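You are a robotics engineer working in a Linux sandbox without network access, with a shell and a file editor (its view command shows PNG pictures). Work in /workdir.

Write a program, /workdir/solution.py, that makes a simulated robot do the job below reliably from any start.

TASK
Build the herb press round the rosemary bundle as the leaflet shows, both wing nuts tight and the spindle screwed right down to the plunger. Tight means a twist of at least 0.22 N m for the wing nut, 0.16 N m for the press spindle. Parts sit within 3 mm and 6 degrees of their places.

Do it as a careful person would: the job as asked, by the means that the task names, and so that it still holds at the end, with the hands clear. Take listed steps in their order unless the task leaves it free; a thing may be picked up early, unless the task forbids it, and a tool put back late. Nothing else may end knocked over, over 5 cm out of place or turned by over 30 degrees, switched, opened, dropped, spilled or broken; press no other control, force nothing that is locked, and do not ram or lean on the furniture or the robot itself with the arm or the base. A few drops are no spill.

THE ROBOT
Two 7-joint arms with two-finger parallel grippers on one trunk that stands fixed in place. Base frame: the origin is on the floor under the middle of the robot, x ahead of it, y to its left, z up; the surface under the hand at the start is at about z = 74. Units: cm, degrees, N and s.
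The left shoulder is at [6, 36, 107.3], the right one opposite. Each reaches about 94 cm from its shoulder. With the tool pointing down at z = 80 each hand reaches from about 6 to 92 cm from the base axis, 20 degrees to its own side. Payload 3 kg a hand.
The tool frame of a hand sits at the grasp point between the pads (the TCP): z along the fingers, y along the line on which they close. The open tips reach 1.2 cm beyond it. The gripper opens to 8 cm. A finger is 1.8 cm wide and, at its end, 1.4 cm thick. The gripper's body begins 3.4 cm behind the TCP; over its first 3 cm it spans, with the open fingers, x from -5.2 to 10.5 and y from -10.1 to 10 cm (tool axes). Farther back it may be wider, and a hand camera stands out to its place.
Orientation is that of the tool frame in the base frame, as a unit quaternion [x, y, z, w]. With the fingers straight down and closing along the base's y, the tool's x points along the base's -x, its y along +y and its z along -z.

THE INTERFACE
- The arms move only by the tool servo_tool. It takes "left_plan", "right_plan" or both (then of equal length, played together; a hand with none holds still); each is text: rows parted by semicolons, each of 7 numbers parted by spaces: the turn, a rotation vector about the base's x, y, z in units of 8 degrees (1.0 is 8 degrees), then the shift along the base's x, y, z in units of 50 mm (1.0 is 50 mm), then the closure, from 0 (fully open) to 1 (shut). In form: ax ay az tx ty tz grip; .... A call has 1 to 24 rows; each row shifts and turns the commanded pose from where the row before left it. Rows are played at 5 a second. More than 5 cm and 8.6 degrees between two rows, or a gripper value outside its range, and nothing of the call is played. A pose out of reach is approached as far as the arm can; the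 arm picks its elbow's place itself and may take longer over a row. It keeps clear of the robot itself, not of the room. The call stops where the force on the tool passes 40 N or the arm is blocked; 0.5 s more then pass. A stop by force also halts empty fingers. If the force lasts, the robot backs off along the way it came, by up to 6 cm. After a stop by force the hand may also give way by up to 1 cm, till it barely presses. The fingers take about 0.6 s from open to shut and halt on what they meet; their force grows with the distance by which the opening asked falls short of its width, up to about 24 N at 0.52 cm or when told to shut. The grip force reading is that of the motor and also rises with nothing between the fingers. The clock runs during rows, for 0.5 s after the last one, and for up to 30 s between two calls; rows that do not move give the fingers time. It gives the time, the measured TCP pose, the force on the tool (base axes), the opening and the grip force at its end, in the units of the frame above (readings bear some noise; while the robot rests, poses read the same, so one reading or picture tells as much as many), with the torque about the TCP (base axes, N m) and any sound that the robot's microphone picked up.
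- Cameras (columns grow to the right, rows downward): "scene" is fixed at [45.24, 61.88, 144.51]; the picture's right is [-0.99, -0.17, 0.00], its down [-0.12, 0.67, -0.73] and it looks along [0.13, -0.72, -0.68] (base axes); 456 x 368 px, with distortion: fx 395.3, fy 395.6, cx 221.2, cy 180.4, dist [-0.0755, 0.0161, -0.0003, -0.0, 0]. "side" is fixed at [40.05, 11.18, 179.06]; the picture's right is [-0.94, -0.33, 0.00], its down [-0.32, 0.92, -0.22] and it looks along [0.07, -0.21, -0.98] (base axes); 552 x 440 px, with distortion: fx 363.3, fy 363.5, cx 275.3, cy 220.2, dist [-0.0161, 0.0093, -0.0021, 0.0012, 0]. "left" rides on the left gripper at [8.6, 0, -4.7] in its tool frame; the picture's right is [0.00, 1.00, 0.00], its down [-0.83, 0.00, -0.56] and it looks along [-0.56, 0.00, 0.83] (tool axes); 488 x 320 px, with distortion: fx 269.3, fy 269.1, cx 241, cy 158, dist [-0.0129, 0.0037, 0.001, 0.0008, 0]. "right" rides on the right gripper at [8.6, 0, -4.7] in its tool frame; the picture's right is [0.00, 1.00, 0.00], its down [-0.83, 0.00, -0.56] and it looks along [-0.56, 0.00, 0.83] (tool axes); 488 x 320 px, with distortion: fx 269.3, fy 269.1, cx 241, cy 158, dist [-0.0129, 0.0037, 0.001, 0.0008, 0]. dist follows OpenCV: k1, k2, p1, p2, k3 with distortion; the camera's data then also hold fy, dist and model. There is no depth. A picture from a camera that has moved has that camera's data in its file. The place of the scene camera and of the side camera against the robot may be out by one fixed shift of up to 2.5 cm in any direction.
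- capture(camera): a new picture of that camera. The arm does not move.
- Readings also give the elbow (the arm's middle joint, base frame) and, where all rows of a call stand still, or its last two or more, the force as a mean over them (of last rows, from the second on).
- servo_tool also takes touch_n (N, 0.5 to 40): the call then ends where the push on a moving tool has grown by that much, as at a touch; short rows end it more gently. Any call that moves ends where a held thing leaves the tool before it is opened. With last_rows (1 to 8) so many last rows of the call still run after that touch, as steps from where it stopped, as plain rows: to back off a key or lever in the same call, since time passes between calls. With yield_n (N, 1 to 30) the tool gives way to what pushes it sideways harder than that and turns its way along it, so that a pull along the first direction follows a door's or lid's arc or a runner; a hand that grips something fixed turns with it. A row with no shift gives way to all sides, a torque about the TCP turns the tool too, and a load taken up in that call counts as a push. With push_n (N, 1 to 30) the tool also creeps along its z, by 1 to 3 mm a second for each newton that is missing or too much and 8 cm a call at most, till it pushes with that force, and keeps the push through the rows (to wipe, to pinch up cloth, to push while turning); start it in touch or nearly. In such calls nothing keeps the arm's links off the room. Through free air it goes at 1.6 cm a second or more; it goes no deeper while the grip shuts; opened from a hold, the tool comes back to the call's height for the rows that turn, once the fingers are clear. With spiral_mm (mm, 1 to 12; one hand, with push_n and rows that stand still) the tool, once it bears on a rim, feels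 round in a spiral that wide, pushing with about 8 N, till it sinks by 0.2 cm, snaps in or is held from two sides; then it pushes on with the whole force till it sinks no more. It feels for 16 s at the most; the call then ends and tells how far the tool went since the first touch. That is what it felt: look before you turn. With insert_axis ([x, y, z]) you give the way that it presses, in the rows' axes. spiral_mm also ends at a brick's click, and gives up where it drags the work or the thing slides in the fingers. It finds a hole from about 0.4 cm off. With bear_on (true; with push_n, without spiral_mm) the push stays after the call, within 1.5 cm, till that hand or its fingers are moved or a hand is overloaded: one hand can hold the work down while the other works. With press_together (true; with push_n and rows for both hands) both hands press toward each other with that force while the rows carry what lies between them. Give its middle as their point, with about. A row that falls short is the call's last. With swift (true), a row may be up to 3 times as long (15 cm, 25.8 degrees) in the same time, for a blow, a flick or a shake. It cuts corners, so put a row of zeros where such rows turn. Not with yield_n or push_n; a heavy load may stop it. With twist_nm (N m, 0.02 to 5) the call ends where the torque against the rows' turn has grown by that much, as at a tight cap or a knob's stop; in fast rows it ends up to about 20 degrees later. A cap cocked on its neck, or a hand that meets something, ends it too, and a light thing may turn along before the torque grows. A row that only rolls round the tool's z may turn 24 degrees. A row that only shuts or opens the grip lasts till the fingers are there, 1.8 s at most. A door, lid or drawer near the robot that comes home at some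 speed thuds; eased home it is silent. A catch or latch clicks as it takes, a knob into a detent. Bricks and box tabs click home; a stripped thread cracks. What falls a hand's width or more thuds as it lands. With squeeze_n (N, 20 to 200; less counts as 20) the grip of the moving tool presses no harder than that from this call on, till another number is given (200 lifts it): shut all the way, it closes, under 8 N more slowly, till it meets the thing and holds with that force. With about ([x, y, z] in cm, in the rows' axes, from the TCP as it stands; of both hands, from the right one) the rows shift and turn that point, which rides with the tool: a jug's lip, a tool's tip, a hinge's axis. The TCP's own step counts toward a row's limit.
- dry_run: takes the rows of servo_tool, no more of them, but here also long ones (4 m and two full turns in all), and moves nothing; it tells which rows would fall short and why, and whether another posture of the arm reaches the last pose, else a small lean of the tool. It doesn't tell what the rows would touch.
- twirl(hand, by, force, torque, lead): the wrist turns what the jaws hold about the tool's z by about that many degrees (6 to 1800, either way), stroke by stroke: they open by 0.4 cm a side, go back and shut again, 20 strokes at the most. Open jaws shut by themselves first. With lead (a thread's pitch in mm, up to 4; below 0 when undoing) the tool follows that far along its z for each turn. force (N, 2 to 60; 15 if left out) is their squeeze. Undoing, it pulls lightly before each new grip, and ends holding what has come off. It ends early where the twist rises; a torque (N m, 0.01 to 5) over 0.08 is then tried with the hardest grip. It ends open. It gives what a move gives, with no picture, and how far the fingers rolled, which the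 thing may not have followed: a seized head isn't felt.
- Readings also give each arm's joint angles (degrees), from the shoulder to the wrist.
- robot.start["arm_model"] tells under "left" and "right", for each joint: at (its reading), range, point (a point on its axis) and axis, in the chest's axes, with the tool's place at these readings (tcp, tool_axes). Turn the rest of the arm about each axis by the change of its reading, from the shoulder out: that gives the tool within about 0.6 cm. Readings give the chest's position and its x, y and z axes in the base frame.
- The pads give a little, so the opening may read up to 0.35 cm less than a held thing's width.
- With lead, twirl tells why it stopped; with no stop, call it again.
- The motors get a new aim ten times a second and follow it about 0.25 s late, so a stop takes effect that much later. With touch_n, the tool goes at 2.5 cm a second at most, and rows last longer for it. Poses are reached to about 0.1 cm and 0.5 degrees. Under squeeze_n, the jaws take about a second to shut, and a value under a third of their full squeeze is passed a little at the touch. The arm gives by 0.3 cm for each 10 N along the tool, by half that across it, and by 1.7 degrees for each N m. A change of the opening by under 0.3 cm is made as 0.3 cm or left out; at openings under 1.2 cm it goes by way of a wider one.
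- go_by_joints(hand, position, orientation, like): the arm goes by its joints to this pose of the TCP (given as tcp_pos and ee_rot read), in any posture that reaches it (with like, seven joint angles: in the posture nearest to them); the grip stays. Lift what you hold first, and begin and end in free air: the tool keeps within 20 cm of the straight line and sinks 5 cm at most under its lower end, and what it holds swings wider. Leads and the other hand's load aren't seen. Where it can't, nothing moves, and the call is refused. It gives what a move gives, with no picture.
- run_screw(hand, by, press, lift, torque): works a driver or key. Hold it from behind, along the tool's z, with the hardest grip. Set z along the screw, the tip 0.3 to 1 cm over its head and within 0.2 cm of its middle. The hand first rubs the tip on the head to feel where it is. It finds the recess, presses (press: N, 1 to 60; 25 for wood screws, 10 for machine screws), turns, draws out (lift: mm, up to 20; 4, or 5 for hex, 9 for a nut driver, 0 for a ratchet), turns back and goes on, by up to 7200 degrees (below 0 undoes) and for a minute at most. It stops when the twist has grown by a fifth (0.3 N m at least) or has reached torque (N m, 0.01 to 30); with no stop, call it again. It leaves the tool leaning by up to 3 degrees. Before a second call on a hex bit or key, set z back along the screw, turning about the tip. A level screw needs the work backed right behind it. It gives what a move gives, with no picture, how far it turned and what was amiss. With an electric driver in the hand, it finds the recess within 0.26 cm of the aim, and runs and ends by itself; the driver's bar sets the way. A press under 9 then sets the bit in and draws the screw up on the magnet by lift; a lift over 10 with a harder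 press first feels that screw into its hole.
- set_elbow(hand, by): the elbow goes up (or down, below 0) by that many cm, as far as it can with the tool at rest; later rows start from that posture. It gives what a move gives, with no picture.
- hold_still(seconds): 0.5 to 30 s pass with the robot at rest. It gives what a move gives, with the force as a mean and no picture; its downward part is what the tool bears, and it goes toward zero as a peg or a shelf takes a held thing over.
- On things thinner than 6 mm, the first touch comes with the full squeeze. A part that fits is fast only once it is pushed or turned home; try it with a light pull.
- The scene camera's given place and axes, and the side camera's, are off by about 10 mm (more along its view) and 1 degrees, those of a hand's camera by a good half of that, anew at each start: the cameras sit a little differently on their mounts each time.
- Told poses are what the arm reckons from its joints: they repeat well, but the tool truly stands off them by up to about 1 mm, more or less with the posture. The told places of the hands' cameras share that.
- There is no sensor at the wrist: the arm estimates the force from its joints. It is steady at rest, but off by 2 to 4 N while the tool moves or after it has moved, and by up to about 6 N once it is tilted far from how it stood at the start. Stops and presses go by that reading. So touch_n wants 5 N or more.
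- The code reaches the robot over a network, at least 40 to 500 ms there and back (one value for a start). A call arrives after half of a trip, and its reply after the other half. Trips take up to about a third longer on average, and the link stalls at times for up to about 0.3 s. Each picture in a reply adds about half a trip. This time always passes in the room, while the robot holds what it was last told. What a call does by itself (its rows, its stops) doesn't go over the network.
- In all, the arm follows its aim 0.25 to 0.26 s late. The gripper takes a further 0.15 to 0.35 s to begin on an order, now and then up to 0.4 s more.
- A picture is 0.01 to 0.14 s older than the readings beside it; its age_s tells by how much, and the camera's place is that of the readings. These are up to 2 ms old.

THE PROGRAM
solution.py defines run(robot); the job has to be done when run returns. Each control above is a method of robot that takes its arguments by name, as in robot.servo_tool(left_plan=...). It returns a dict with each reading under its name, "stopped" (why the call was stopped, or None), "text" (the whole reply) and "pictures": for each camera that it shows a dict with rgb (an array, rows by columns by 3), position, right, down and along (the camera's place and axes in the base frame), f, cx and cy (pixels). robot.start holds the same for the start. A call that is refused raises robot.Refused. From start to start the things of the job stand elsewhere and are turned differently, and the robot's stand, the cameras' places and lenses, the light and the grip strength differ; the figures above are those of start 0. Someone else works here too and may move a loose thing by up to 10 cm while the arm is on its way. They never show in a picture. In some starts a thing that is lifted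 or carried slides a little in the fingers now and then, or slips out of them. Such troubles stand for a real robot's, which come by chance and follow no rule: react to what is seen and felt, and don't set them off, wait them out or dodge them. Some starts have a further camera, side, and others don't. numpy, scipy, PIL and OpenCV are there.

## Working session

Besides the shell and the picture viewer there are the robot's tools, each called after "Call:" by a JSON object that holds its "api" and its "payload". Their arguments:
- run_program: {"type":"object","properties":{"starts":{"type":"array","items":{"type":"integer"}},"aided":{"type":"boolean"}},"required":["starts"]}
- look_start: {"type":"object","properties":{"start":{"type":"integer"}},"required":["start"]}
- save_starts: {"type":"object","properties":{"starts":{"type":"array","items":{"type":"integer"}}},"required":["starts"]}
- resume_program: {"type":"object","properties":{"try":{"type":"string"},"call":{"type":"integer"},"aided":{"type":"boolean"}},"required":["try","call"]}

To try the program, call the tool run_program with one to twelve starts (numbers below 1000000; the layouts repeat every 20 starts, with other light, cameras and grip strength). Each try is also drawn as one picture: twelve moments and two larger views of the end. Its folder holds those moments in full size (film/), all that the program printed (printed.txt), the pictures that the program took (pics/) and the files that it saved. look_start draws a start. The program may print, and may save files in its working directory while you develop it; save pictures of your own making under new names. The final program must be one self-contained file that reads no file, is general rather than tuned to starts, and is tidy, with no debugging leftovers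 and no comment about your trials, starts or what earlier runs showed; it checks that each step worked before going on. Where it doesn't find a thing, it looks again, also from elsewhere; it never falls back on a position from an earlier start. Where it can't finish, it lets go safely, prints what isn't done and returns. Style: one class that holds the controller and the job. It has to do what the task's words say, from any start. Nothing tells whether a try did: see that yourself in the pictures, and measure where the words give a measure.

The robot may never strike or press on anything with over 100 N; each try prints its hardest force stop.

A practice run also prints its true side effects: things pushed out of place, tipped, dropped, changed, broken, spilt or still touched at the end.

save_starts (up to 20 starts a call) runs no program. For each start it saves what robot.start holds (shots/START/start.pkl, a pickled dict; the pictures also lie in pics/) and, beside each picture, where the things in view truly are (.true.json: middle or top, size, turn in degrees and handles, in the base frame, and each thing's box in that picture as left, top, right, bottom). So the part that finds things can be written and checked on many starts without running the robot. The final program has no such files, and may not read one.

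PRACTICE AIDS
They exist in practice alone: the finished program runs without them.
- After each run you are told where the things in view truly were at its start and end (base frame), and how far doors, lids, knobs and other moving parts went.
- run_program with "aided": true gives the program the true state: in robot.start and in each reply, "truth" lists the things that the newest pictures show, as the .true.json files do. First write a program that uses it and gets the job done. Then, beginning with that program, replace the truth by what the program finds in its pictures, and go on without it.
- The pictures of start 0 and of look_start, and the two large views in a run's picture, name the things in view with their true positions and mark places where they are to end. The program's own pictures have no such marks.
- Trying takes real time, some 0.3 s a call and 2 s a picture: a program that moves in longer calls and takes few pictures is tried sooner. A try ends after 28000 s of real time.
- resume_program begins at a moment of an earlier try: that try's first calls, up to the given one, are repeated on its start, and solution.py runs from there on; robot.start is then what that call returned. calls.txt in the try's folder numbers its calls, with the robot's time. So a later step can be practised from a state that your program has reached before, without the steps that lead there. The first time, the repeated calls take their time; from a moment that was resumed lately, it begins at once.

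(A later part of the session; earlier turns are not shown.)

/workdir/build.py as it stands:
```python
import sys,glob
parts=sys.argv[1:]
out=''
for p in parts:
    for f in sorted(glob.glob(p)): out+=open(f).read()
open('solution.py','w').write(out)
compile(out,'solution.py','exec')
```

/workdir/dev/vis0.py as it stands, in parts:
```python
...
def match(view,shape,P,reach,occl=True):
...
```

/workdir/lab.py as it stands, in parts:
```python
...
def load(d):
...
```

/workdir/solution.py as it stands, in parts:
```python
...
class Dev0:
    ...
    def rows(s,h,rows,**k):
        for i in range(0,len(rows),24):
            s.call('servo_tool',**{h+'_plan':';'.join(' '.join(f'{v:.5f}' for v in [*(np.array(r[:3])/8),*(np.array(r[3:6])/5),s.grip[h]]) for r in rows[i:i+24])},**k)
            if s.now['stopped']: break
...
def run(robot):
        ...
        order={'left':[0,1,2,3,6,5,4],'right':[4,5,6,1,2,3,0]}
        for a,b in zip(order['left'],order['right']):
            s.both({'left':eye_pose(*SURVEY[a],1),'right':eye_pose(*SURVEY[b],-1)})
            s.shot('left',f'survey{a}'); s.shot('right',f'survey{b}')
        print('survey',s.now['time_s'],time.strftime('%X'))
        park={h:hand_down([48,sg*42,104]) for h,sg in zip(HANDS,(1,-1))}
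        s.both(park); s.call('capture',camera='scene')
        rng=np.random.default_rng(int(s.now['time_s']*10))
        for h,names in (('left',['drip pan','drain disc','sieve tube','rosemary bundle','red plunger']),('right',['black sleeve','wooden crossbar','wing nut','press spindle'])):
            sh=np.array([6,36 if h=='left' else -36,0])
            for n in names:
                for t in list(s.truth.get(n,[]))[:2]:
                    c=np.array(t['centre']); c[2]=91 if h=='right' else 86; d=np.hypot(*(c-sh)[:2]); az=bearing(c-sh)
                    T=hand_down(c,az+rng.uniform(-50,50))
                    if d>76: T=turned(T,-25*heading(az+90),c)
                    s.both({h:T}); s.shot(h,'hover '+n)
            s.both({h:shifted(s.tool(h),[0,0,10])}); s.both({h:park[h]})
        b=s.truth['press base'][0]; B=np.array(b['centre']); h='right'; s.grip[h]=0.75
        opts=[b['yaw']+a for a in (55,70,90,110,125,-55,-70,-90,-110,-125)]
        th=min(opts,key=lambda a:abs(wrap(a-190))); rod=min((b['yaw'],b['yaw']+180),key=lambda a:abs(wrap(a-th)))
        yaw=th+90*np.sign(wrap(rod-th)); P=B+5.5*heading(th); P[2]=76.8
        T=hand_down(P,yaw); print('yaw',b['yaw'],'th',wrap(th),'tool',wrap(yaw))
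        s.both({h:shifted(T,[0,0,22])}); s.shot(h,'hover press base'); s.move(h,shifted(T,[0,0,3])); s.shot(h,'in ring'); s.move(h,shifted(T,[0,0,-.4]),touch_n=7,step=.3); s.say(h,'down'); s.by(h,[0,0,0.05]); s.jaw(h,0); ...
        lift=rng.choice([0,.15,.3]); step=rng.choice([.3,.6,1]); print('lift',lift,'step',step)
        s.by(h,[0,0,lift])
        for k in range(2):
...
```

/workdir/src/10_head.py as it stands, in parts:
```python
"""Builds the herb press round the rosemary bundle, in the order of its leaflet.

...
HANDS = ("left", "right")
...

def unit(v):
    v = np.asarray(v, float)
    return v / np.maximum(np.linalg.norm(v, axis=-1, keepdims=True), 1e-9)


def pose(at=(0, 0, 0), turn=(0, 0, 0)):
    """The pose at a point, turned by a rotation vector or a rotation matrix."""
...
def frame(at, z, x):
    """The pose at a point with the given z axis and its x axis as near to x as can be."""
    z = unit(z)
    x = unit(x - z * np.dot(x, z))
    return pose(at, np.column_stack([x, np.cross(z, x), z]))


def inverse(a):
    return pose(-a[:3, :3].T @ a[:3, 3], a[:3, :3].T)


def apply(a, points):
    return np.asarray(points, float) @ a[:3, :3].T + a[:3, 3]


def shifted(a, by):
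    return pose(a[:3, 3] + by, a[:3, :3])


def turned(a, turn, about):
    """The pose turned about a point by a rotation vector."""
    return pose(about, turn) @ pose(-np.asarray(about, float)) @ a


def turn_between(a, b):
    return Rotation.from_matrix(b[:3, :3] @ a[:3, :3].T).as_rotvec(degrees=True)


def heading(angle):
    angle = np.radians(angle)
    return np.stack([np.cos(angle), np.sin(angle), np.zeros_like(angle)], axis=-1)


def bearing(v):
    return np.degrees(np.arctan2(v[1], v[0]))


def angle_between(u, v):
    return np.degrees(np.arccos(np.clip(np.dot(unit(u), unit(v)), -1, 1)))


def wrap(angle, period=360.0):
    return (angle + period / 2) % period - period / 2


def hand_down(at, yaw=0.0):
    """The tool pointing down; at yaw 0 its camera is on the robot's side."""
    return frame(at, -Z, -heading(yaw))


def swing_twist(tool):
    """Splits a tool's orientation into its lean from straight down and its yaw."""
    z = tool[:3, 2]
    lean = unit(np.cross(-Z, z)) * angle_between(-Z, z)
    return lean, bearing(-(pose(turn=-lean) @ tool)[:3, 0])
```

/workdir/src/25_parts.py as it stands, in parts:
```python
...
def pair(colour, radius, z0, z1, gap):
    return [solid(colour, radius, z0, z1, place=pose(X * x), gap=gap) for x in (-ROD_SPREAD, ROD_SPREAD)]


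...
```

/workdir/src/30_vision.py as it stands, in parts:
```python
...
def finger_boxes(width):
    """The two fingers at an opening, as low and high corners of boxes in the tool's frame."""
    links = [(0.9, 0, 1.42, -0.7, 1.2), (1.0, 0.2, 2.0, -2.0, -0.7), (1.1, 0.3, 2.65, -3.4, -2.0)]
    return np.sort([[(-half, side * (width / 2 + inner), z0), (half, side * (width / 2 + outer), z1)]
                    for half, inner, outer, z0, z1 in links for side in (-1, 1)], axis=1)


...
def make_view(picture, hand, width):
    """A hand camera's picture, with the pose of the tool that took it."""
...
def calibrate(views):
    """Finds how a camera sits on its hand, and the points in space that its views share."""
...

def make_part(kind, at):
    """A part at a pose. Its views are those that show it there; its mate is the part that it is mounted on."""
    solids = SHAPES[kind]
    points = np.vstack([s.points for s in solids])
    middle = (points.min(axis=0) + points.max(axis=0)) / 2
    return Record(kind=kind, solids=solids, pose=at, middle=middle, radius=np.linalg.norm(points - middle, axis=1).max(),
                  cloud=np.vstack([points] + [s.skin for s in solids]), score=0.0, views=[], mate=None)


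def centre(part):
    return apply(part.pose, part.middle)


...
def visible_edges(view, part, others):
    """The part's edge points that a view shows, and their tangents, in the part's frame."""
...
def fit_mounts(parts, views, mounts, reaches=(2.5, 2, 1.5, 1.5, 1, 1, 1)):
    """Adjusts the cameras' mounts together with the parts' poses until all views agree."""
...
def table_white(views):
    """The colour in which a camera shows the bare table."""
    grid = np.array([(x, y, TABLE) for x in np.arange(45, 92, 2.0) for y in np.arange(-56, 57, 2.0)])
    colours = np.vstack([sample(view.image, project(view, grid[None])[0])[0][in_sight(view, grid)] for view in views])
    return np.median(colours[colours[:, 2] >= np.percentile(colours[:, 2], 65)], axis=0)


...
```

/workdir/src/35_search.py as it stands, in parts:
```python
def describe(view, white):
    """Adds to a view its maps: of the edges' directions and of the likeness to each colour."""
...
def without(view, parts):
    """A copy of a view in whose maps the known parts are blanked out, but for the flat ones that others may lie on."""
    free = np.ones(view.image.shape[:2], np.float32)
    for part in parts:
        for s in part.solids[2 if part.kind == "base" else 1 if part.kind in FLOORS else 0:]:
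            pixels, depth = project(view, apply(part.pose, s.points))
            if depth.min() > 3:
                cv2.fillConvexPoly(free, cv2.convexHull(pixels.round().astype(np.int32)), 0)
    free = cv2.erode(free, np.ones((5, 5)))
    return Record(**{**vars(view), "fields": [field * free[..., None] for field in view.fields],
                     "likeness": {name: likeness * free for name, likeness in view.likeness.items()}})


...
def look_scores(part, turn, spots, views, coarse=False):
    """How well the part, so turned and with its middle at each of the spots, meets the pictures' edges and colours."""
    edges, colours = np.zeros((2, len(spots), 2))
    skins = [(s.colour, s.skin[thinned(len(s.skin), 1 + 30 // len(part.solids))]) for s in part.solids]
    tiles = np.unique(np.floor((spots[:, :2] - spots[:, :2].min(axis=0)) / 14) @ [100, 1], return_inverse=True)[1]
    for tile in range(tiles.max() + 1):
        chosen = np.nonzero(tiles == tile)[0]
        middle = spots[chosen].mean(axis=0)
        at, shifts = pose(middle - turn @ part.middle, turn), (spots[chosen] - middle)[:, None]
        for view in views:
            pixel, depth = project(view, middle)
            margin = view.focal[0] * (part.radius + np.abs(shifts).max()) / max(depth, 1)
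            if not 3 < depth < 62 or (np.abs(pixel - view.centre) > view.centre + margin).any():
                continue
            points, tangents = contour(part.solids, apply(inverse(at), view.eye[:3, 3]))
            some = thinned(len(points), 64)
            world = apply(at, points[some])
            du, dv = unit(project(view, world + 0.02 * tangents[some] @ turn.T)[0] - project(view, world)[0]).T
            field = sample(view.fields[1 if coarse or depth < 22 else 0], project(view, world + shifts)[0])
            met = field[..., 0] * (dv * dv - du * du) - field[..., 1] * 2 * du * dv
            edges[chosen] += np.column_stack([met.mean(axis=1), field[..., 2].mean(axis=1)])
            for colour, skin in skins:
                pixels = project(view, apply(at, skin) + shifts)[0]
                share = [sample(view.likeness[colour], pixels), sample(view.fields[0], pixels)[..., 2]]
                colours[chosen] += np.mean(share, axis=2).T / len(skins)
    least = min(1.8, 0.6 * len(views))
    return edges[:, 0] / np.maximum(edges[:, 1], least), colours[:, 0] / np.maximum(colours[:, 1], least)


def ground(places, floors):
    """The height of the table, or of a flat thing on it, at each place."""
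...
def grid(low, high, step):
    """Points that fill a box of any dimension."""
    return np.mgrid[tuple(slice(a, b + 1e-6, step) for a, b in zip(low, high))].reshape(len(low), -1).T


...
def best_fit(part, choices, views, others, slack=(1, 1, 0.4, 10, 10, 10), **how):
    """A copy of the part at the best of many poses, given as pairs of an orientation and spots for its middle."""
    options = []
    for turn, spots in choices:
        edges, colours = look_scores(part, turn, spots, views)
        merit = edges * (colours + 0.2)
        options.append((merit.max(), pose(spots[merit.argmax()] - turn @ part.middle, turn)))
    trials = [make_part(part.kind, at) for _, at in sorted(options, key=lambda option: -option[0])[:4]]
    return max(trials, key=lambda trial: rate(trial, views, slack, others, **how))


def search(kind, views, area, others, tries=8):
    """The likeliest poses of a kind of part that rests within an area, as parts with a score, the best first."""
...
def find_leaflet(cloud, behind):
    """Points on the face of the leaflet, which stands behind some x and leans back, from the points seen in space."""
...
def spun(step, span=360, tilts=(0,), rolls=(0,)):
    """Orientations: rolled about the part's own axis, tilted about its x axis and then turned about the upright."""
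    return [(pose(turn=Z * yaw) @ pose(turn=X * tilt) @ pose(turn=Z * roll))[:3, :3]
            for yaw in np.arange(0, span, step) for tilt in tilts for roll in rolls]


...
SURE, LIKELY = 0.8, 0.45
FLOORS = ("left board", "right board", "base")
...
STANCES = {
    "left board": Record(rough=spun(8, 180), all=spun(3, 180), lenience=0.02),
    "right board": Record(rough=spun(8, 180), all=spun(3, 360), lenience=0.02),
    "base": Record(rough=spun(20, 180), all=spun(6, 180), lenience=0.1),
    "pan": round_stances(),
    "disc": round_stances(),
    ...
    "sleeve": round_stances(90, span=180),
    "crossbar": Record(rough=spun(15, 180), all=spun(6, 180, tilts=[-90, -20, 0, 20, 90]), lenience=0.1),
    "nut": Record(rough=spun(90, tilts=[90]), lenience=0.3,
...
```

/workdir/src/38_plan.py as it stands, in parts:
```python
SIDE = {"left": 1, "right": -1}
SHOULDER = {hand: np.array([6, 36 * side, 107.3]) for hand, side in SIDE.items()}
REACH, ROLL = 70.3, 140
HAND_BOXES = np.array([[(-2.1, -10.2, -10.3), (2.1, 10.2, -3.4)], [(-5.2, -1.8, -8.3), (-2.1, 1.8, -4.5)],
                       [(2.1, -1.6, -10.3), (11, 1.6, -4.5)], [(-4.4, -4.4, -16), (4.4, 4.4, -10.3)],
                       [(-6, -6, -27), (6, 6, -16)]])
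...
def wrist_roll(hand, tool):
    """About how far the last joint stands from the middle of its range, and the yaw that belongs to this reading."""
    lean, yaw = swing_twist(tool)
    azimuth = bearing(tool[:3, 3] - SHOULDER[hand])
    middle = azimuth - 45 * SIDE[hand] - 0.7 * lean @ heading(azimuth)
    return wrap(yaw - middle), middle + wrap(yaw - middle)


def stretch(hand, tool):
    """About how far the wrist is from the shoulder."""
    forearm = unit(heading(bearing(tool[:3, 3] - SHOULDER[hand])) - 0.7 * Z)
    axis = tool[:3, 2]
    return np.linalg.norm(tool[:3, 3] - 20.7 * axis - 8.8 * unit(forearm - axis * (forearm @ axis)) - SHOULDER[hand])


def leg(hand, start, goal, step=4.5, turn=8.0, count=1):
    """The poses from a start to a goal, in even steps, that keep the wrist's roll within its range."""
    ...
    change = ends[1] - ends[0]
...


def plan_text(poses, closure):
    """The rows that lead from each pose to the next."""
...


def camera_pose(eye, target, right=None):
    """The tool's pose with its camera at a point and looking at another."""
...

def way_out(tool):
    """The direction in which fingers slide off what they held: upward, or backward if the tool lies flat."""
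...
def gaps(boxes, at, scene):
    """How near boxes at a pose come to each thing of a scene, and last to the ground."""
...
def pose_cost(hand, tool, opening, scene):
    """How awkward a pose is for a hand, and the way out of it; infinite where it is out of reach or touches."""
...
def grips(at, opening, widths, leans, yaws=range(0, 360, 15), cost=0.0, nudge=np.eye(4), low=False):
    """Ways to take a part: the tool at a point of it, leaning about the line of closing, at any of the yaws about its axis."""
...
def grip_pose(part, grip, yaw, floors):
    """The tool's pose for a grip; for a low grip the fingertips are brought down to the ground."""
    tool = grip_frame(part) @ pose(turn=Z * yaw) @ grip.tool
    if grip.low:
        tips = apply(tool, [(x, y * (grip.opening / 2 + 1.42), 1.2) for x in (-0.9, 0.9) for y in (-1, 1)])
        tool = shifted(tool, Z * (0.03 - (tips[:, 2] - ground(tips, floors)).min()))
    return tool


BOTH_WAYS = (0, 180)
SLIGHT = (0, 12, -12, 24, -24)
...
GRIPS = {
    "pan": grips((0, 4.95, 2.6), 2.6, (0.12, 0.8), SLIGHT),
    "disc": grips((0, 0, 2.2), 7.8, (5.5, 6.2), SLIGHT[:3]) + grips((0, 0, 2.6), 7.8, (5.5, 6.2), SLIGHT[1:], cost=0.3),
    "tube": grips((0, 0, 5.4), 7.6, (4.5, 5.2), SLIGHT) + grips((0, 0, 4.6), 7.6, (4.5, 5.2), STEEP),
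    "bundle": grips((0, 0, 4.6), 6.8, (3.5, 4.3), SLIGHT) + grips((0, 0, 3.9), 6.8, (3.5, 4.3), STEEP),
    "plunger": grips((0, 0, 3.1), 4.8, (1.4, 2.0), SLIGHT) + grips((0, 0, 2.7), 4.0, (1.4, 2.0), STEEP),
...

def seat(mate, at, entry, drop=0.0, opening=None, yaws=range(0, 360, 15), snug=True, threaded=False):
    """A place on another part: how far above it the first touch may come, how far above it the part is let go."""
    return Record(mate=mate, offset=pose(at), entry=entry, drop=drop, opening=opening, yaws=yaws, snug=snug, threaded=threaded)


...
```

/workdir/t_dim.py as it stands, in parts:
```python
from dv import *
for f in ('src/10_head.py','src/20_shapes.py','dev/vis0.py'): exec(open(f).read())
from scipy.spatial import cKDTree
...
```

```bash
cd /workdir && python - <<'E'
s=open('src/38_plan.py').read()
s=s.replace('''        tool = shifted(tool, Z * (0.03 - (tips[:, 2] - ground(tips, floors)).min()))''','''        tool = shifted(tool, Z * min(0.03 - (tips[:, 2] - ground(tips, floors)).min(), 1.1))''')
s=s.replace('''    "pan": grips((0, 4.95, 2.6), 2.6, (0.12, 0.8), SLIGHT),
''','''    "base": [grip for flip in BOTH_WAYS for grip in
             grips((0, 5.5, 2.87), 2.0, (0.4, 1.0), SLIGHT, [*range(-30, 31, 15), *range(150, 211, 15)], nudge=pose(turn=Z * flip))],
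    "pan": [grip for flip in BOTH_WAYS for grip in grips((0, 4.95, 2.6), 2.6, (0.12, 0.8), SLIGHT, nudge=pose(turn=Z * flip))],
''')
old=s[s.index('def seat('):]
new='''def place(mate, at, entry=0.0, drop=0.0, opening=None, yaws=range(0, 360, 15), snug=True, stance=np.eye(4), thread=None):
    """A place on another part. The first touch may come `entry` above it, and the part is let go `drop` above it."""
    return Record(mate=mate, offset=pose(at), entry=entry, drop=drop, opening=opening, yaws=yaws, snug=snug, stance=stance,
                  thread=thread)


def goal_pose(target, yaw=0.0, above=0.0):
    return target.mate.pose @ target.offset @ pose(Z * above, Z * yaw) @ target.stance


NUT_THREAD = Record(pitch=0.14, depth=0.8, flats=180, opening=5.2, torque=0.22)
SPINDLE_THREAD = Record(pitch=0.5, depth=2.5, flats=60, opening=5.8, torque=0.16)
PARKED = {hand: hand_down([45, 48 * side, 104]) for hand, side in SIDE.items()}
WORK_AREA = ((38, -62), (92, 58))
SURVEY = [((44, 26, 112), (64, 28), None), ((58, 50, 108), (66, 28), None), ((72, 44, 113), (74, 36), -Y),
          ((76, 22, 113), (74, 16), -Y), ((66, 22, 104), (68, -2), None), ((44, 16, 108), (64, 0), None),
          ((56, 8, 108), (70, 30), None)]
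SURVEY_ORDER = {"left": (0, 1, 2, 3, 4, 5, 6), "right": (6, 5, 4, 1, 2, 3, 0)}
'''
s=s.replace(old,new)
open('src/38_plan.py','w').write(s)

s=open('src/30_vision.py').read()
old=s[s.index('def make_part'):s.index('def centre')]
new='''def make_part(kind, at, solids=None):
    """A part at a pose. Its views are those that show it there; its mate is the part that it is mounted on."""
    solids = solids or SHAPES[kind]
    points = np.vstack([s.points for s in solids])
    middle = (points.min(axis=0) + points.max(axis=0)) / 2
    return Record(kind=kind, solids=solids, pose=at, middle=middle, radius=np.linalg.norm(points - middle, axis=1).max(),
                  cloud=np.vstack([points] + [s.skin for s in solids]), score=0.0, views=[], mate=None,
                  boxes=np.array([[s.points.min(axis=0), s.points.max(axis=0)] for s in solids]))


def joined(parts):
    """Several parts as one, in the frame of the first."""
    solids = []
    for part in parts:
        at = inverse(parts[0].pose) @ part.pose
        solids += [changed(s, place=at @ s.place, back=inverse(at @ s.place), skin=apply(at, s.skin), points=apply(at, s.points),
                           tangents=s.tangents @ at[:3, :3].T) for s in part.solids]
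    return make_part(parts[0].kind, parts[0].pose, solids)


'''
s=s.replace(old,new)
open('src/30_vision.py','w').write(s)
s=open('src/10_head.py').read()
s=s.replace('''def unit(v):''','''def changed(record, **changes):
    return Record(**{**vars(record), **changes})


def unit(v):''')
open('src/10_head.py','w').write(s)
s=open('src/35_search.py').read()
s=s.replace('''    return Record(**{**vars(view), "fields": [field * free[..., None] for field in view.fields],
                     "likeness": {name: likeness * free for name, likeness in view.likeness.items()}})''','''    return changed(view, fields=[field * free[..., None] for field in view.fields],
                   likeness={name: likeness * free for name, likeness in view.likeness.items()})''')
s=s.replace("trials = [make_part(part.kind, at) for _, at in","trials = [changed(part, pose=at) for _, at in")
open('src/35_search.py','w').write(s)
E
cat > src/40_press.py <<'E'


class HerbPress:
    """Finds the parts with the hand cameras and builds the press with both arms."""

    def __init__(self, robot):
        self.robot, self.now = robot, robot.start
        self.aim = {hand: self.measured(hand) for hand in HANDS}
        self.closure = {hand: 0.0 for hand in HANDS}
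        self.bias, self.mounts, self.white = {}, {}, {}
        self.parts, self.leaflet = [], np.zeros((0, 3))
        self.load, self.working = None, None
        self.done = []

    # Moving

    def call(self, control, **arguments):
        reply = getattr(self.robot, control)(**arguments)
        self.now = {**self.now, **reply}
        return reply

    def measured(self, hand):
        return pose(self.now[f"{hand}_tcp_pos"], Rotation.from_quat(self.now[f"{hand}_ee_rot"]).as_matrix())

    def width(self, hand):
        return self.now[f"{hand}_gripper_width"]

    def play(self, paths, **options):
        """Leads each hand along its poses; tells whether all got to their ends."""
        paths = {hand: [self.aim[hand], *path] for hand, path in paths.items()}
        arrived = True
        for first in range(0, max(map(len, paths.values())) - 1, 24):
            plans = {f"{hand}_plan": plan_text(path[first:first + 25], self.closure[hand]) for hand, path in paths.items()}
            if self.call("servo_tool", **plans, **options)["stopped"]:
                arrived = False
                break
        for hand, path in paths.items():
            seen = self.measured(hand)
            arrived = arrived and np.linalg.norm(seen[:3, 3] - path[-1][:3, 3]) < 0.5
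            arrived = arrived and np.linalg.norm(turn_between(seen, path[-1])) < 3
            self.aim[hand] = path[-1] if arrived else seen
        return arrived

    def move(self, hand, goal, step=4.5, **options):
        return self.play({hand: leg(hand, self.aim[hand], goal, step)}, **options)

    def back_off(self, hand, by=7.0):
        start = self.aim[hand]
        near, far = (shifted(start, out * way_out(start)) for out in (min(by, 3), by))
        return self.play({hand: leg(hand, start, near, 1.0) + leg(hand, near, far, 2.5)})

    def set_jaws(self, hand, opening, **options):
        self.closure[hand] = 1 - opening / 8
        self.call("servo_tool", **{f"{hand}_plan": plan_text([self.aim[hand]] * 2, self.closure[hand])}, **options)

    def room(self, hand, tool, scene):
        """How far the hand at a pose, with its load, stays from everything."""
        shapes = [(np.vstack([HAND_BOXES, finger_boxes(8 * (1 - self.closure[hand]))]), tool)]
        if self.load and self.load.hand == hand:
            shapes.append((self.load.part.boxes, tool @ self.load.held))
        return min(gaps(boxes, at, scene).min() for boxes, at in shapes)

    def travel(self, hand, goal):
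        """Goes up, across and down to a pose, no higher than it takes to clear everything."""
        start, scene = self.aim[hand], self.scene()
        lowest = max(start[2, 3], goal[2, 3])
        for height in np.arange(lowest, max(lowest, 108) + 1, 2.0):
            up, over = (shifted(tool, Z * (height - tool[2, 3])) for tool in (start, goal))
            if all(self.room(hand, tool, scene) > 2.4 for tool in leg(hand, up, over, 2.5, 12)):
                break
        path = leg(hand, start, up, 3) + leg(hand, up, over) + leg(hand, over, goal, 2.5)
        return self.play({hand: path}) or (not self.now["stopped"] and self.move(hand, goal))

    def take_turn(self, hand):
        """Lets one hand work while the other waits at its side of the table."""
        for other in HANDS:
            if other != hand and self.working in (other, None):
                self.travel(other, PARKED[other])
        self.working = hand

    def in_reach(self, hand, *tools):
        """Asks the robot whether the hand can go through the poses."""
        path = [self.aim[hand]]
        for tool in tools:
            path += leg(hand, path[-1], tool, 25, 50)
        reply = self.robot.dry_run(**{f"{hand}_plan": plan_text(path[:25], self.closure[hand])})
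        return "fall short" not in reply["text"]

    # Seeing

    def part(self, kind):
        return next(part for part in self.parts if part.kind == kind)

    def others(self, *parts):
        return [other for other in self.parts if all(other is not part for part in parts)]

    def floors(self):
        return [part for part in self.parts if part.kind in FLOORS]

    def scene(self, *left_out):
        """Points on all that a hand may not touch."""
        parts = self.others(*left_out, self.load and self.load.part)
        clouds = [apply(part.pose, part.cloud) for part in parts] + [self.leaflet]
        return Record(points=np.vstack(clouds), owners=np.repeat(np.arange(len(clouds)), [len(cloud) for cloud in clouds]),
                      floors=[part for part in parts if part.kind in FLOORS])

    def snap(self, hand):
        return make_view(self.call("capture", camera=hand)["pictures"][hand], hand, self.width(hand))

    def correct(self, view):
        view.tool = shifted(view.tool, -self.bias[view.hand])
        view.eye = view.tool @ self.mounts[view.hand]
        describe(view, self.white[view.hand])
        return view

    def look(self, hand):
        view = self.correct(self.snap(hand))
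        self.aim[hand] = view.tool
        return view

    def survey(self, take):
        """Pictures of the whole work area from many sides, by both hands at once."""
        self.closure, self.working = dict.fromkeys(HANDS, 0.0), None
        for hand in HANDS:
            self.move(hand, shifted(self.aim[hand], Z * max(100 - self.aim[hand][2, 3], 0)))
        stops = [{hand: hand_down([50, 30 * SIDE[hand], 106]) for hand in HANDS}]
        for numbers in zip(*SURVEY_ORDER.values()):
            stops.append({})
            for hand, (eye, target, right) in zip(HANDS, (SURVEY[k] for k in numbers)):
                mirror = np.array([1, SIDE[hand], 1])
                stops[-1][hand] = camera_pose(eye * mirror, [*target, TABLE] * mirror, right)
        views = []
        for stop in stops:
            count = max(len(leg(hand, self.aim[hand], stop[hand])) for hand in HANDS)
            self.play({hand: leg(hand, self.aim[hand], stop[hand], count=count) for hand in HANDS})
            views += [take(hand) for hand in HANDS]
        return views

    def first_look(self):
        """Calibrates the hand cameras and finds all parts."""
        offsets = {hand: [] for hand in HANDS}

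        def take(hand):
            view = self.snap(hand)
            offsets[hand].append(view.tool[:3, 3] - self.measured(hand)[:3, 3])
            return view

        views, clouds = self.survey(take), []
        for hand in HANDS:
            own = [view for view in views if view.hand == hand]
            self.bias[hand] = np.mean(offsets[hand], axis=0)
            self.mounts[hand], cloud = calibrate(own)
            self.white[hand] = table_white(own)
            clouds.append(cloud - self.bias[hand])
        views = [self.correct(view) for view in views]
        areas = {"base": ((46, -24), (88, 24)), "left board": ((44, 4), (86, 50)), "right board": ((44, -54), (86, -8))}
        for kind, area in areas.items():
            self.parts.append(search(kind, views, area, self.parts, tries=3 if kind == "base" else 2)[0])
        fit_mounts(self.parts, views, self.mounts)
        self.leaflet = find_leaflet(np.vstack(clouds), centre(self.part("base"))[0] + 14)
        for board, kinds in (("left board", ("pan", "disc", "bundle", "plunger", "tube")),
                             ("right board", ("sleeve", "sleeve", "crossbar", "spindle", "nut", "nut"))):
            middle = centre(self.part(board))[:2]
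            for kind in kinds:
                self.parts.append(search(kind, views, (middle - 18, middle + 18), self.parts)[0])
        fit_mounts([part for part in self.parts if part.score > 0.6], views, self.mounts)
        for part in self.parts:
            self.set_upright(part, TABLE if part.kind in FLOORS else None)

    def set_upright(self, part, height=None):
        """Takes a part that stands nearly upright to stand quite so, at a height if that is known, and fits it anew."""
        if angle_between(part.pose[:3, 2], Z) < 4.5:
            foot = centre(part) - Z * part.middle[2]
            foot[2] = foot[2] if height is None else height
            part.pose = shifted(frame(foot, Z, part.pose[:3, 0]), -part.pose[:3, :2] @ part.middle[:2])
            slack = (0.3, 0.3, 0.3 if height is None else 1e-3, 1e-3, 1e-3, 3)
            fit_pose(part, part.views, slack, self.others(part), reaches=(1.5, 1, 1))

    def look_round(self, point, distance):
        """Pictures of a point from three sides."""
        hand = min(HANDS, key=lambda h: np.linalg.norm(point - SHOULDER[h]) - 12 * (h == self.working))
        self.take_turn(hand)
        self.closure[hand] = 0.0
        azimuth, scene, views = bearing(point - SHOULDER[hand]), self.scene(), []
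        for side in (-60, 0, 60):
            options = []
            for further, rise, aside in grid((0, 0, 0), (2, 2, 2), 1).astype(int):
                slope, way = np.radians((52, 40, 64)[rise]), heading(azimuth + side + (0, -20, 20)[aside])
                tool = camera_pose(point + (distance + 6 * further) * (Z * np.sin(slope) - way * np.cos(slope)), point)
                options.append((pose_cost(hand, tool, 8, scene) + further + 0.2 * (rise + aside), tool))
            cost, tool = min(options, key=lambda option: option[0])
            if np.isfinite(cost) and self.travel(hand, tool):
                views.append(self.look(hand))
        return views

    def look_closer(self, part, others):
        """A copy of the part at the pose that suits close pictures of its place best."""
        middle = centre(part)
        views = self.look_round(middle, 14 + 2.2 * part.radius)
        self.follow_press(views)
        points = self.scene(part).points
        top = points[np.linalg.norm(points[:, :2] - middle[:2], axis=1) < 2.5, 2].max(initial=TABLE)
        span, step = (2.4, 0.6) if part.radius > 2.6 else (1.5, 0.5)
        spots = grid([*(middle[:2] - span), TABLE], [*(middle[:2] + span), min(top, middle[2] + 2) + 0.6], step)
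        choices = [(turn, spots - Z * ((part.cloud - part.middle) @ turn[2]).min()) for turn in STANCES[part.kind].all]
        return changed(best_fit(part, choices, views, others), views=views)

    def find(self, part):
        """Finds a part whose place is in doubt: from close by, then in the surroundings, then on the whole table."""
        others, middle = self.others(part), np.array([*centre(part)[:2], TABLE + 2])
        best = self.look_closer(part, others)
        for wide in (False, True, True):
            if best.score > 0.6 or (wide and best.score > LIKELY):
                break
            views = self.survey(self.look) if wide else self.look_round(middle, 36)
            area = WORK_AREA if wide else (middle[:2] - 14, middle[:2] + 14)
            for guess in search(part.kind, views, area, others)[:4]:
                if best.score <= 0.6 and guess.score > 0.3:
                    best = max(best, self.look_closer(guess, others), key=lambda trial: trial.score)
        if best.score <= LIKELY:
            raise RuntimeError(f"the {part.kind} can't be found")
        part.pose, part.views, part.score = best.pose, best.views, 1.0
        self.set_upright(part, TABLE if part.kind in FLOORS else None)

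    def confirm(self, part, view, slack=(0.3, 0.3, 0.2, 3, 3, 5), height=None):
        """Fits a part to a new view and its earlier ones; tells whether the new view shows it."""
        trial, others = changed(part, views=[view] + part.views[:3]), self.others(part)
        fit_pose(trial, trial.views, slack, others)
        if rate(changed(trial), [view], np.multiply(slack, 0.2), others, reaches=(1.5, 1)) < LIKELY:
            return False
        part.pose, part.views = trial.pose, trial.views
        self.set_upright(part, height)
        return True

    def follow_press(self, views, moved=False):
        """Follows the base, and with it all that is mounted, in new views."""
        members = [self.part("base")] + [part for part in self.parts if part.mate]
        press, others = joined(members), self.others(*members)
        if sum(len(visible_edges(view, press, others)[0]) for view in views) < 80:
            return
        if moved or fit_pose(press, views, (0.1, 0.1, 1e-3, 1e-3, 1e-3, 0.6), others) < 0.3:
            spots = centre(press) + grid((-10, -10, 0), (10, 10, 0), 0.5)
            choices = [(turn @ press.pose[:3, :3], spots) for turn in spun(3, 3, rolls=range(-24, 25, 3))]
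            press = best_fit(press, choices, views, others, (1, 1, 1e-3, 1e-3, 1e-3, 5))
            if press.score < LIKELY:
                return
        change = press.pose @ inverse(members[0].pose)
        for part in members:
            if np.linalg.norm(apply(change, centre(part)) - centre(part)) > 0.15:
                part.views = list(views)
            part.pose = change @ part.pose

    def measure_load(self, view, anyhow=False):
        """Finds how the part sits in the fingers, where it may have slid or swung; tells whether it is seen there."""
        part, tool = self.load.part, view.tool
        part.pose = tool @ self.load.held
        slack = (0.25, 0.05, 0.25, 1.5, 4, 1.5) if not anyhow else (0.3, 0.15, 0.3, 10, 10, 10)
        best = changed(part)
        if rate(best, [view], slack, axes=tool, others=()) < SURE:
            swings = [pose(turn=[0, y, z]) for y in range(-48, 49, 8) for z in ((0, -20, 20, -40, 40) if anyhow else (0,))]
            rolls = [pose(turn=Z * roll) for roll in (range(0, 180, 20) if anyhow else (0,))]
            slides = grid((-1.5, 0, -0.9), (1.5, 0, 1.5), 0.3) @ tool[:3, :3].T
            poses = [tool @ swing @ self.load.held @ roll for swing in swings for roll in rolls]
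            other = best_fit(part, [(at[:3, :3], apply(at, part.middle) + slides) for at in poses], [view], (), slack, axes=tool)
            best = other if other.score > best.score + 0.08 else best
        if best.score > 0.3:
            part.pose, self.load.held = best.pose, inverse(tool) @ best.pose
        return best.score > 0.3

    # Planning

    def pickups(self, part):
        """The ways to take a part, the best of each grip and hand first."""
        scene, floors, options = self.scene(), self.floors(), []
        for hand in HANDS:
            across = max(-SIDE[hand] * centre(part)[1] - 8, 0) / 4 + 0.3 * (hand != self.working)
            for grip in GRIPS[part.kind]:
                tools = [(yaw, grip_pose(part, grip, yaw, floors)) for yaw in grip.yaws]
                ways = [Record(hand=hand, grip=grip, yaw=yaw, tool=tool,
                               cost=grip.cost + across + pose_cost(hand, tool, grip.opening, scene)) for yaw, tool in tools]
                options += [way for way in ways if np.isfinite(way.cost)]
        return sorted(options, key=lambda way: way.cost)

    def placements(self, hand, held, opening, target, scene):
        """The ways to bring a part, so held, to a place, the best first."""
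        options, turning = [], target.thread is NUT_THREAD
        for yaw in target.yaws:
            tool = goal_pose(target, yaw, target.drop) @ inverse(held)
            roll, unwound = wrist_roll(hand, tool)
            if not turning or (roll > 40 and tool[2, 2] < -0.96):
                cost = pose_cost(hand, tool, target.opening or opening, scene)
                cost += abs(unwound - wrist_roll(hand, self.aim[hand])[1]) / 400
                if np.isfinite(cost) and stretch(hand, shifted(tool, Z * (target.entry + 1.5))) < REACH:
                    options.append(Record(cost=cost, yaw=yaw, tool=tool))
        return sorted(options, key=lambda way: way.cost)

    def plan(self, part, pickups, target):
        """The best pickup from which the part can go on to the place, or None."""
        scene, onward = self.scene(part), {}
        for way in pickups:
            key = (way.hand, id(way.grip))
            if key not in onward:
                held = inverse(way.tool) @ part.pose
                onward[key] = self.placements(way.hand, held, way.grip.opening, target, scene) if target else [Record(cost=0)]
        ways = [(way, onward[way.hand, id(way.grip)]) for way in pickups if onward[way.hand, id(way.grip)]]
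        for way, ends in sorted(ways, key=lambda pair: pair[0].cost + pair[1][0].cost)[:10]:
            if self.in_reach(way.hand, shifted(way.tool, 7 * way_out(way.tool)), way.tool):
                if not target or any(self.in_reach(way.hand, shifted(end.tool, 5 * Z), end.tool) for end in ends[:3]):
                    return way
        return None

    def stopovers(self, part):
        """Places where a part can be stood upright, to be taken anew from above."""
        if part.kind == "nut":
            return [place(self.part("crossbar"), (x, 0, 1.4), snug=False) for x in (-3.9, 3.9)]
        if part.kind == "spindle":
            return [place(self.part("right board"), (8, 3, 3.0), entry=1.3)]
        return self.clear_spots(part, np.eye(4)) if part.kind != "sleeve" else []

    def clear_spots(self, part, stance):
        """Places on the boards with room round them."""
        points, spots = self.scene(part).points, []
        points = points[points[:, 2] > TABLE + BOARD + 0.2]
        for board in (self.part("left board"), self.part("right board")):
            for at in grid((-9, -10, BOARD), (9, 10, BOARD), 3):
                spot = apply(board.pose, at)
                free = np.linalg.norm(points[:, :2] - spot[:2], axis=1).min() - part.radius
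                if free > 1.5 and (np.abs(at[:2]) + part.radius / 2 < (12, 14)).all():
                    spots.append((np.linalg.norm(spot - centre(part)) / 5 - min(free, 6), place(board, at, snug=False, stance=stance)))
        return [spot for _, spot in sorted(spots, key=lambda pair: pair[0])[:2]]

    # Handling

    def grasp(self, part, way):
        """Looks at a part once more, goes down round it and closes the fingers; tells whether they hold it."""
        hand, grip, expected = way.hand, way.grip, centre(part)
        self.take_turn(hand)
        self.closure[hand] = 1 - grip.opening / 8
        if not self.travel(hand, shifted(way.tool, 7 * way_out(way.tool))):
            return False
        if not self.confirm(part, self.look(hand)):
            part.score = 0
            return False
        if np.linalg.norm(centre(part) - expected) > 0.5:
            return False
        tool = grip_pose(part, grip, way.yaw, self.floors())
        self.move(hand, shifted(tool, 4.5 * way_out(tool)))
        self.move(hand, tool, 0.5, touch_n=9)
        if np.linalg.norm(self.aim[hand][:3, 3] - tool[:3, 3]) < 0.35:
            self.set_jaws(hand, 0, squeeze_n=20 if part.kind == "bundle" else 200)
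            if grip.widths[0] < self.width(hand) < grip.widths[1]:
                self.load = Record(part=part, hand=hand, grip=grip, held=inverse(tool) @ part.pose)
                return True
            self.set_jaws(hand, grip.opening)
        self.back_off(hand)
        part.score = 0
        return False

    def holding(self):
        """Tells whether the load is still in the fingers; if it isn't, its place is in doubt."""
        if self.load and self.width(self.load.hand) < self.load.grip.widths[0]:
            self.load.part.pose, self.load.part.score = self.aim[self.load.hand] @ self.load.held, 0
            self.load = None
        return self.load is not None

    def pick(self, part, way):
        if not self.grasp(part, way):
            return False
        self.back_off(way.hand, 6)
        if self.holding():
            self.measure_load(self.look(way.hand), anyhow=part.kind == "nut" and way.grip.low)
        return self.holding()

    def lower(self, hand, bottom, entry):
        """Goes straight down to just below a height, slowly where a touch may come; returns what is left of the way."""
        start, heights = self.aim[hand], [self.aim[hand][2, 3]]
        while heights[-1] > bottom - 0.15:
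            wary = min(abs(heights[-1] - entry), abs(heights[-1] - bottom)) < 0.8
            heights.append(max(heights[-1] - (0.15 if wary else 0.5), bottom - 0.15))
        if not self.play({hand: [shifted(start, Z * (z - start[2, 3])) for z in heights[1:]]}, touch_n=6):
            self.aim[hand] = shifted(start, Z * (self.aim[hand][2, 3] - start[2, 3]))
        return self.measured(hand)[2, 3] - bottom

    def insert(self, hand, tool, target):
        """Lowers the load into its place, feeling for the opening where it meets a rim."""
        bottom, entry = tool[2, 3], tool[2, 3] - target.drop + target.entry
        allowed = 0.25 if target.snug else 0.6
        for feel in (False, False, True):
            if feel and target.snug:
                self.call("servo_tool", **{f"{hand}_plan": plan_text([tool] * 4, 1)}, push_n=6, spiral_mm=4, insert_axis=[0, 0, -1])
                self.aim[hand] = self.measured(hand)
            if self.aim[hand][2, 3] - bottom < allowed or self.lower(hand, bottom, entry) < allowed:
                return self.holding()
            if not self.holding():
                break
        return False

    def put(self, target):
        """Brings the load to a place and lowers it there; tells whether it arrived. The fingers stay shut."""
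        hand, part = self.load.hand, self.load.part
        for _ in range(4):
            ways = self.placements(hand, self.load.held, self.load.grip.opening, target, self.scene())
            way = next((way for way in ways[:6] if self.in_reach(hand, shifted(way.tool, 5 * Z), way.tool)), None)
            if not way:
                return False
            arrived = self.travel(hand, shifted(way.tool, Z * (target.entry - target.drop + 1.5)))
            if not self.holding():
                return False
            view = self.look(hand)
            self.measure_load(view, anyhow=part.kind == "nut" and self.load.grip.low)
            self.follow_press([view])
            if target.mate.mate:
                self.confirm(target.mate, view, (0.06, 0.06, 1e-3, 1e-3, 1e-3, 0.3), target.mate.pose[2, 3])
            tool = goal_pose(target, way.yaw, target.drop) @ inverse(self.load.held)
            if arrived and np.linalg.norm(tool[:3, 3] - way.tool[:3, 3]) < 1 and np.linalg.norm(turn_between(tool, way.tool)) < 8:
                self.move(hand, shifted(tool, Z * (target.entry - target.drop + 0.9)), 0.6)
                if self.insert(hand, tool, target):
                    part.pose, part.views = goal_pose(target, way.yaw), []
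                    return True
                if not self.holding():
                    return False
                self.move(hand, shifted(self.aim[hand], Z * (tool[2, 3] + target.entry + 1.5 - self.aim[hand][2, 3])), 1.0)
        return False

    def let_go(self, target):
        """Opens the fingers, draws back and looks whether the part has stayed."""
        hand, part = self.load.hand, self.load.part
        self.set_jaws(hand, target.opening or self.load.grip.opening)
        self.load = None
        self.back_off(hand)
        self.closure[hand] = 0.0
        self.set_jaws(hand, 8)
        view = self.look(hand)
        self.follow_press([view])
        part.score = 1.0 if self.confirm(part, view, (0.15, 0.15, 0.15, 3, 3, 8)) else 0.0

    def set_down(self):
        """Puts the load on a clear spot: upright if that can be done, else as it hangs."""
        part = self.load.part
        turn = (self.aim[self.load.hand] @ self.load.held)[:3, :3]
        hanging = pose([*(-turn @ part.middle)[:2], -(part.cloud @ turn[2]).min()], turn)
        for target in self.stopovers(part) + self.clear_spots(part, hanging):
            if self.holding() and self.put(target):
                self.let_go(target)
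        if self.holding():
            raise RuntimeError(f"there is no place to put the {part.kind} down")

    def is_at(self, part, target):
        """Tells whether a part sits in its place; on a thread it may have gone down some way."""
        goal = goal_pose(target)
        above = part.pose[2, 3] - goal[2, 3]
        return (np.linalg.norm(centre(part)[:2] - apply(goal, part.middle)[:2]) < 0.3 and angle_between(part.pose[:3, 2], Z) < 5
                and -0.4 - (target.thread.depth if target.thread else 0) < above < 0.3
                and min(abs(wrap(bearing(part.pose[:, 0]) - bearing(goal[:, 0]) - yaw)) for yaw in target.yaws) < 8)

    def carry(self, part, target):
        """Takes a part to its place, or to a stopover where it can't go there at once."""
        pickups = self.pickups(part)
        for goal in [target, *self.stopovers(part), None]:
            way = self.plan(part, pickups, goal)
            if way:
                break
        else:
            raise RuntimeError(f"no hand can get at the {part.kind}")
        if not self.pick(part, way):
            return
        if goal and self.put(goal):
            if goal.thread is not NUT_THREAD:
                self.let_go(goal)
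        elif self.holding():
            self.set_down()

    def install(self, part, target):
        """Works on a part until it sits in its place, and is tight if it has a thread."""
        for _ in range(10):
            if part.score < SURE:
                self.find(part)
            if not self.is_at(part, target):
                self.carry(part, target)
            elif not target.thread or self.screw_down(part, target):
                part.mate = target.mate
                self.set_upright(part, None if target.thread else goal_pose(target)[2, 3])
                return
        raise RuntimeError(f"the {part.kind} won't go into its place")

    def stroke(self, hand, thread, fast):
        """Turns clockwise as far as the wrist goes, or until the twist rises; returns the angle turned."""
        start = self.aim[hand]
        room = wrist_roll(hand, start)[0] + ROLL - 5
        count = max(int(np.ceil(room / (20 if fast else 8))), 1)
        axis = self.load.part.pose[:3, 3]

        def turned_by(angle):
            return shifted(turned(start, -Z * angle, axis), -Z * (0.04 + thread.pitch * angle / 360))

        self.play({hand: [turned_by(room * (k + 1) / count) for k in range(count)]}, twist_nm=0.55 if fast else 0.4)
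        angle = wrist_roll(hand, start)[0] - wrist_roll(hand, self.aim[hand])[0]
        self.aim[hand] = turned_by(angle)
        return angle

    def screw_down(self, part, target):
        """Screws a part down, stroke by stroke, until it is seated and holds well over the twist asked."""
        thread, seated = target.thread, goal_pose(target)[2, 3] - target.thread.depth
        if not self.load:
            way = self.plan(part, [way for way in self.pickups(part) if way.grip.lean == 0], None)
            if not way or not self.grasp(part, way):
                return False
        hand, height = self.load.hand, self.load.grip.tool[2, 3]
        for count in range(int(4 * thread.depth / thread.pitch) + 12):
            left = part.pose[2, 3] - seated
            angle = self.stroke(hand, thread, fast=count > 0 and left > 0.7 * thread.pitch + 0.1 + 0.1 * thread.depth)
            part.pose = shifted(turned(part.pose, -Z * angle, part.pose[:3, 3]), -Z * min(thread.pitch * angle / 360, max(left, 0)))
            if not self.holding():
                break
            held = self.now[f"{hand}_moment"][2]
            self.set_jaws(hand, thread.opening)
            tight = abs(held - self.now[f"{hand}_moment"][2]) > thread.torque + 0.14
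            if tight or count % 4 == 0:
                view, part.views = self.look(hand), []
                self.follow_press([view])
                if not self.confirm(part, view, (0.08, 0.08, 0.08, 1.5, 1.5, 15)) or not self.is_at(part, target):
                    break
            if tight and part.pose[2, 3] - seated < 0.3:
                self.load = None
                self.back_off(hand)
                return True
            roll, yaw = wrist_roll(hand, self.aim[hand])
            back = 0 if roll > 25 - ROLL else (ROLL - roll) // thread.flats * thread.flats
            level = hand_down(part.pose[:3, 3] + Z * height, yaw)
            self.play({hand: [level] + [turned(level, Z * angle, level[:3, 3]) for angle in np.linspace(0, back, int(back / 23) + 2)[1:]]})
            self.set_jaws(hand, 0)
        self.set_jaws(hand, thread.opening)
        self.load, part.score = None, 0
        self.back_off(hand)
        return False

    def wanted_shift(self):
        """The shortest free slide of the base after which the left hand reaches its middle and the right one both rods."""
        base = self.part("base")
        spots = [("left", base.pose[:3, 3])] + [("right", apply(base.pose, X * x)) for x in (-ROD_SPREAD, ROD_SPREAD)]
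        scene, outline = self.scene(base), apply(base.pose, base.solids[0].points)
        front = min(apply(board.pose, board.cloud)[:, 0].min() for board in self.others(base) if board.kind in FLOORS)

        def drawback(shift):
            excess = max(np.linalg.norm((spot + shift - SHOULDER[hand])[:2]) for hand, spot in spots) - 77
            return 4 * max(excess, 0) + np.linalg.norm(shift)

        nearest = gaps(base.boxes[:1], base.pose, scene)[:-1]
        for shift in sorted(grid((-20, -10, 0), (0, 10, 0), 1), key=drawback):
            path = [shifted(base.pose, shift * share) for share in np.linspace(0, 1, 6)[1:]]
            if outline[:, 0].min() + shift[0] > front or shift[0] == 0:
                if all((gaps(base.boxes[:1], at, scene)[:-1] >= np.minimum(nearest - 0.01, 1.0)).all() for at in path):
                    return shift
        return np.zeros(3)

    def bring_base_near(self):
        """Slides the base, pinched by its ring, to where both hands can work on it."""
        base = self.part("base")
        for _ in range(4):
            if base.score < LIKELY:
                self.find(base)
            shift, scene = self.wanted_shift(), self.scene(base)
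            if np.linalg.norm(shift) < 1.5:
                return
            shift = shift + unit(shift)
            ways = [way for way in self.pickups(base)
                    if all(np.isfinite(pose_cost(way.hand, shifted(way.tool, shift * share), 2, scene)) for share in (0.33, 0.66, 1))]
            way = self.plan(base, ways, None)
            if way and self.grasp(base, way):
                hand, start = way.hand, self.aim[way.hand]
                self.play({hand: [shifted(start, Z * 0.1)] + leg(hand, shifted(start, Z * 0.1), shifted(start, shift + Z * 0.1), 0.8)})
                base.pose, self.load = shifted(base.pose, (self.aim[hand] - start)[:3, 3] * [1, 1, 0]), None
                self.set_jaws(hand, 2)
                self.back_off(hand)
                self.follow_press(self.look_round(base.pose[:3, 3] + 4 * Z, 30), moved=True)

    # The job

    def steps(self):
        """The leaflet's steps: a name, the kind of part and its place."""
        base, part = self.part("base"), self.part
        yield "drip pan", "pan", place(base, (0, 0, 1.6), entry=0.5)
        yield "drain disc", "disc", place(part("pan"), (0, 0, 0.4), entry=2.8, opening=6.5)
        yield "sieve tube", "tube", place(part("disc"), (0, 0, 1.2), entry=0.9, opening=6.6)
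        yield "rosemary bundle", "bundle", place(part("tube"), (0, 0, 0), entry=6, drop=2.9)
        yield "plunger", "plunger", place(part("tube"), (0, 0, 5), entry=1)
        for x in (-ROD_SPREAD, ROD_SPREAD):
            yield "sleeve", "sleeve", place(base, (x, 0, 1.6), entry=13.4, drop=0.5)
        yield "crossbar", "crossbar", place(base, (0, 0, 12.6), entry=2.4, yaws=BOTH_WAYS)
        for x in (-ROD_SPREAD, ROD_SPREAD):
            yield "wing nut", "nut", place(base, (x, 0, 14.8), entry=0.2, thread=NUT_THREAD)
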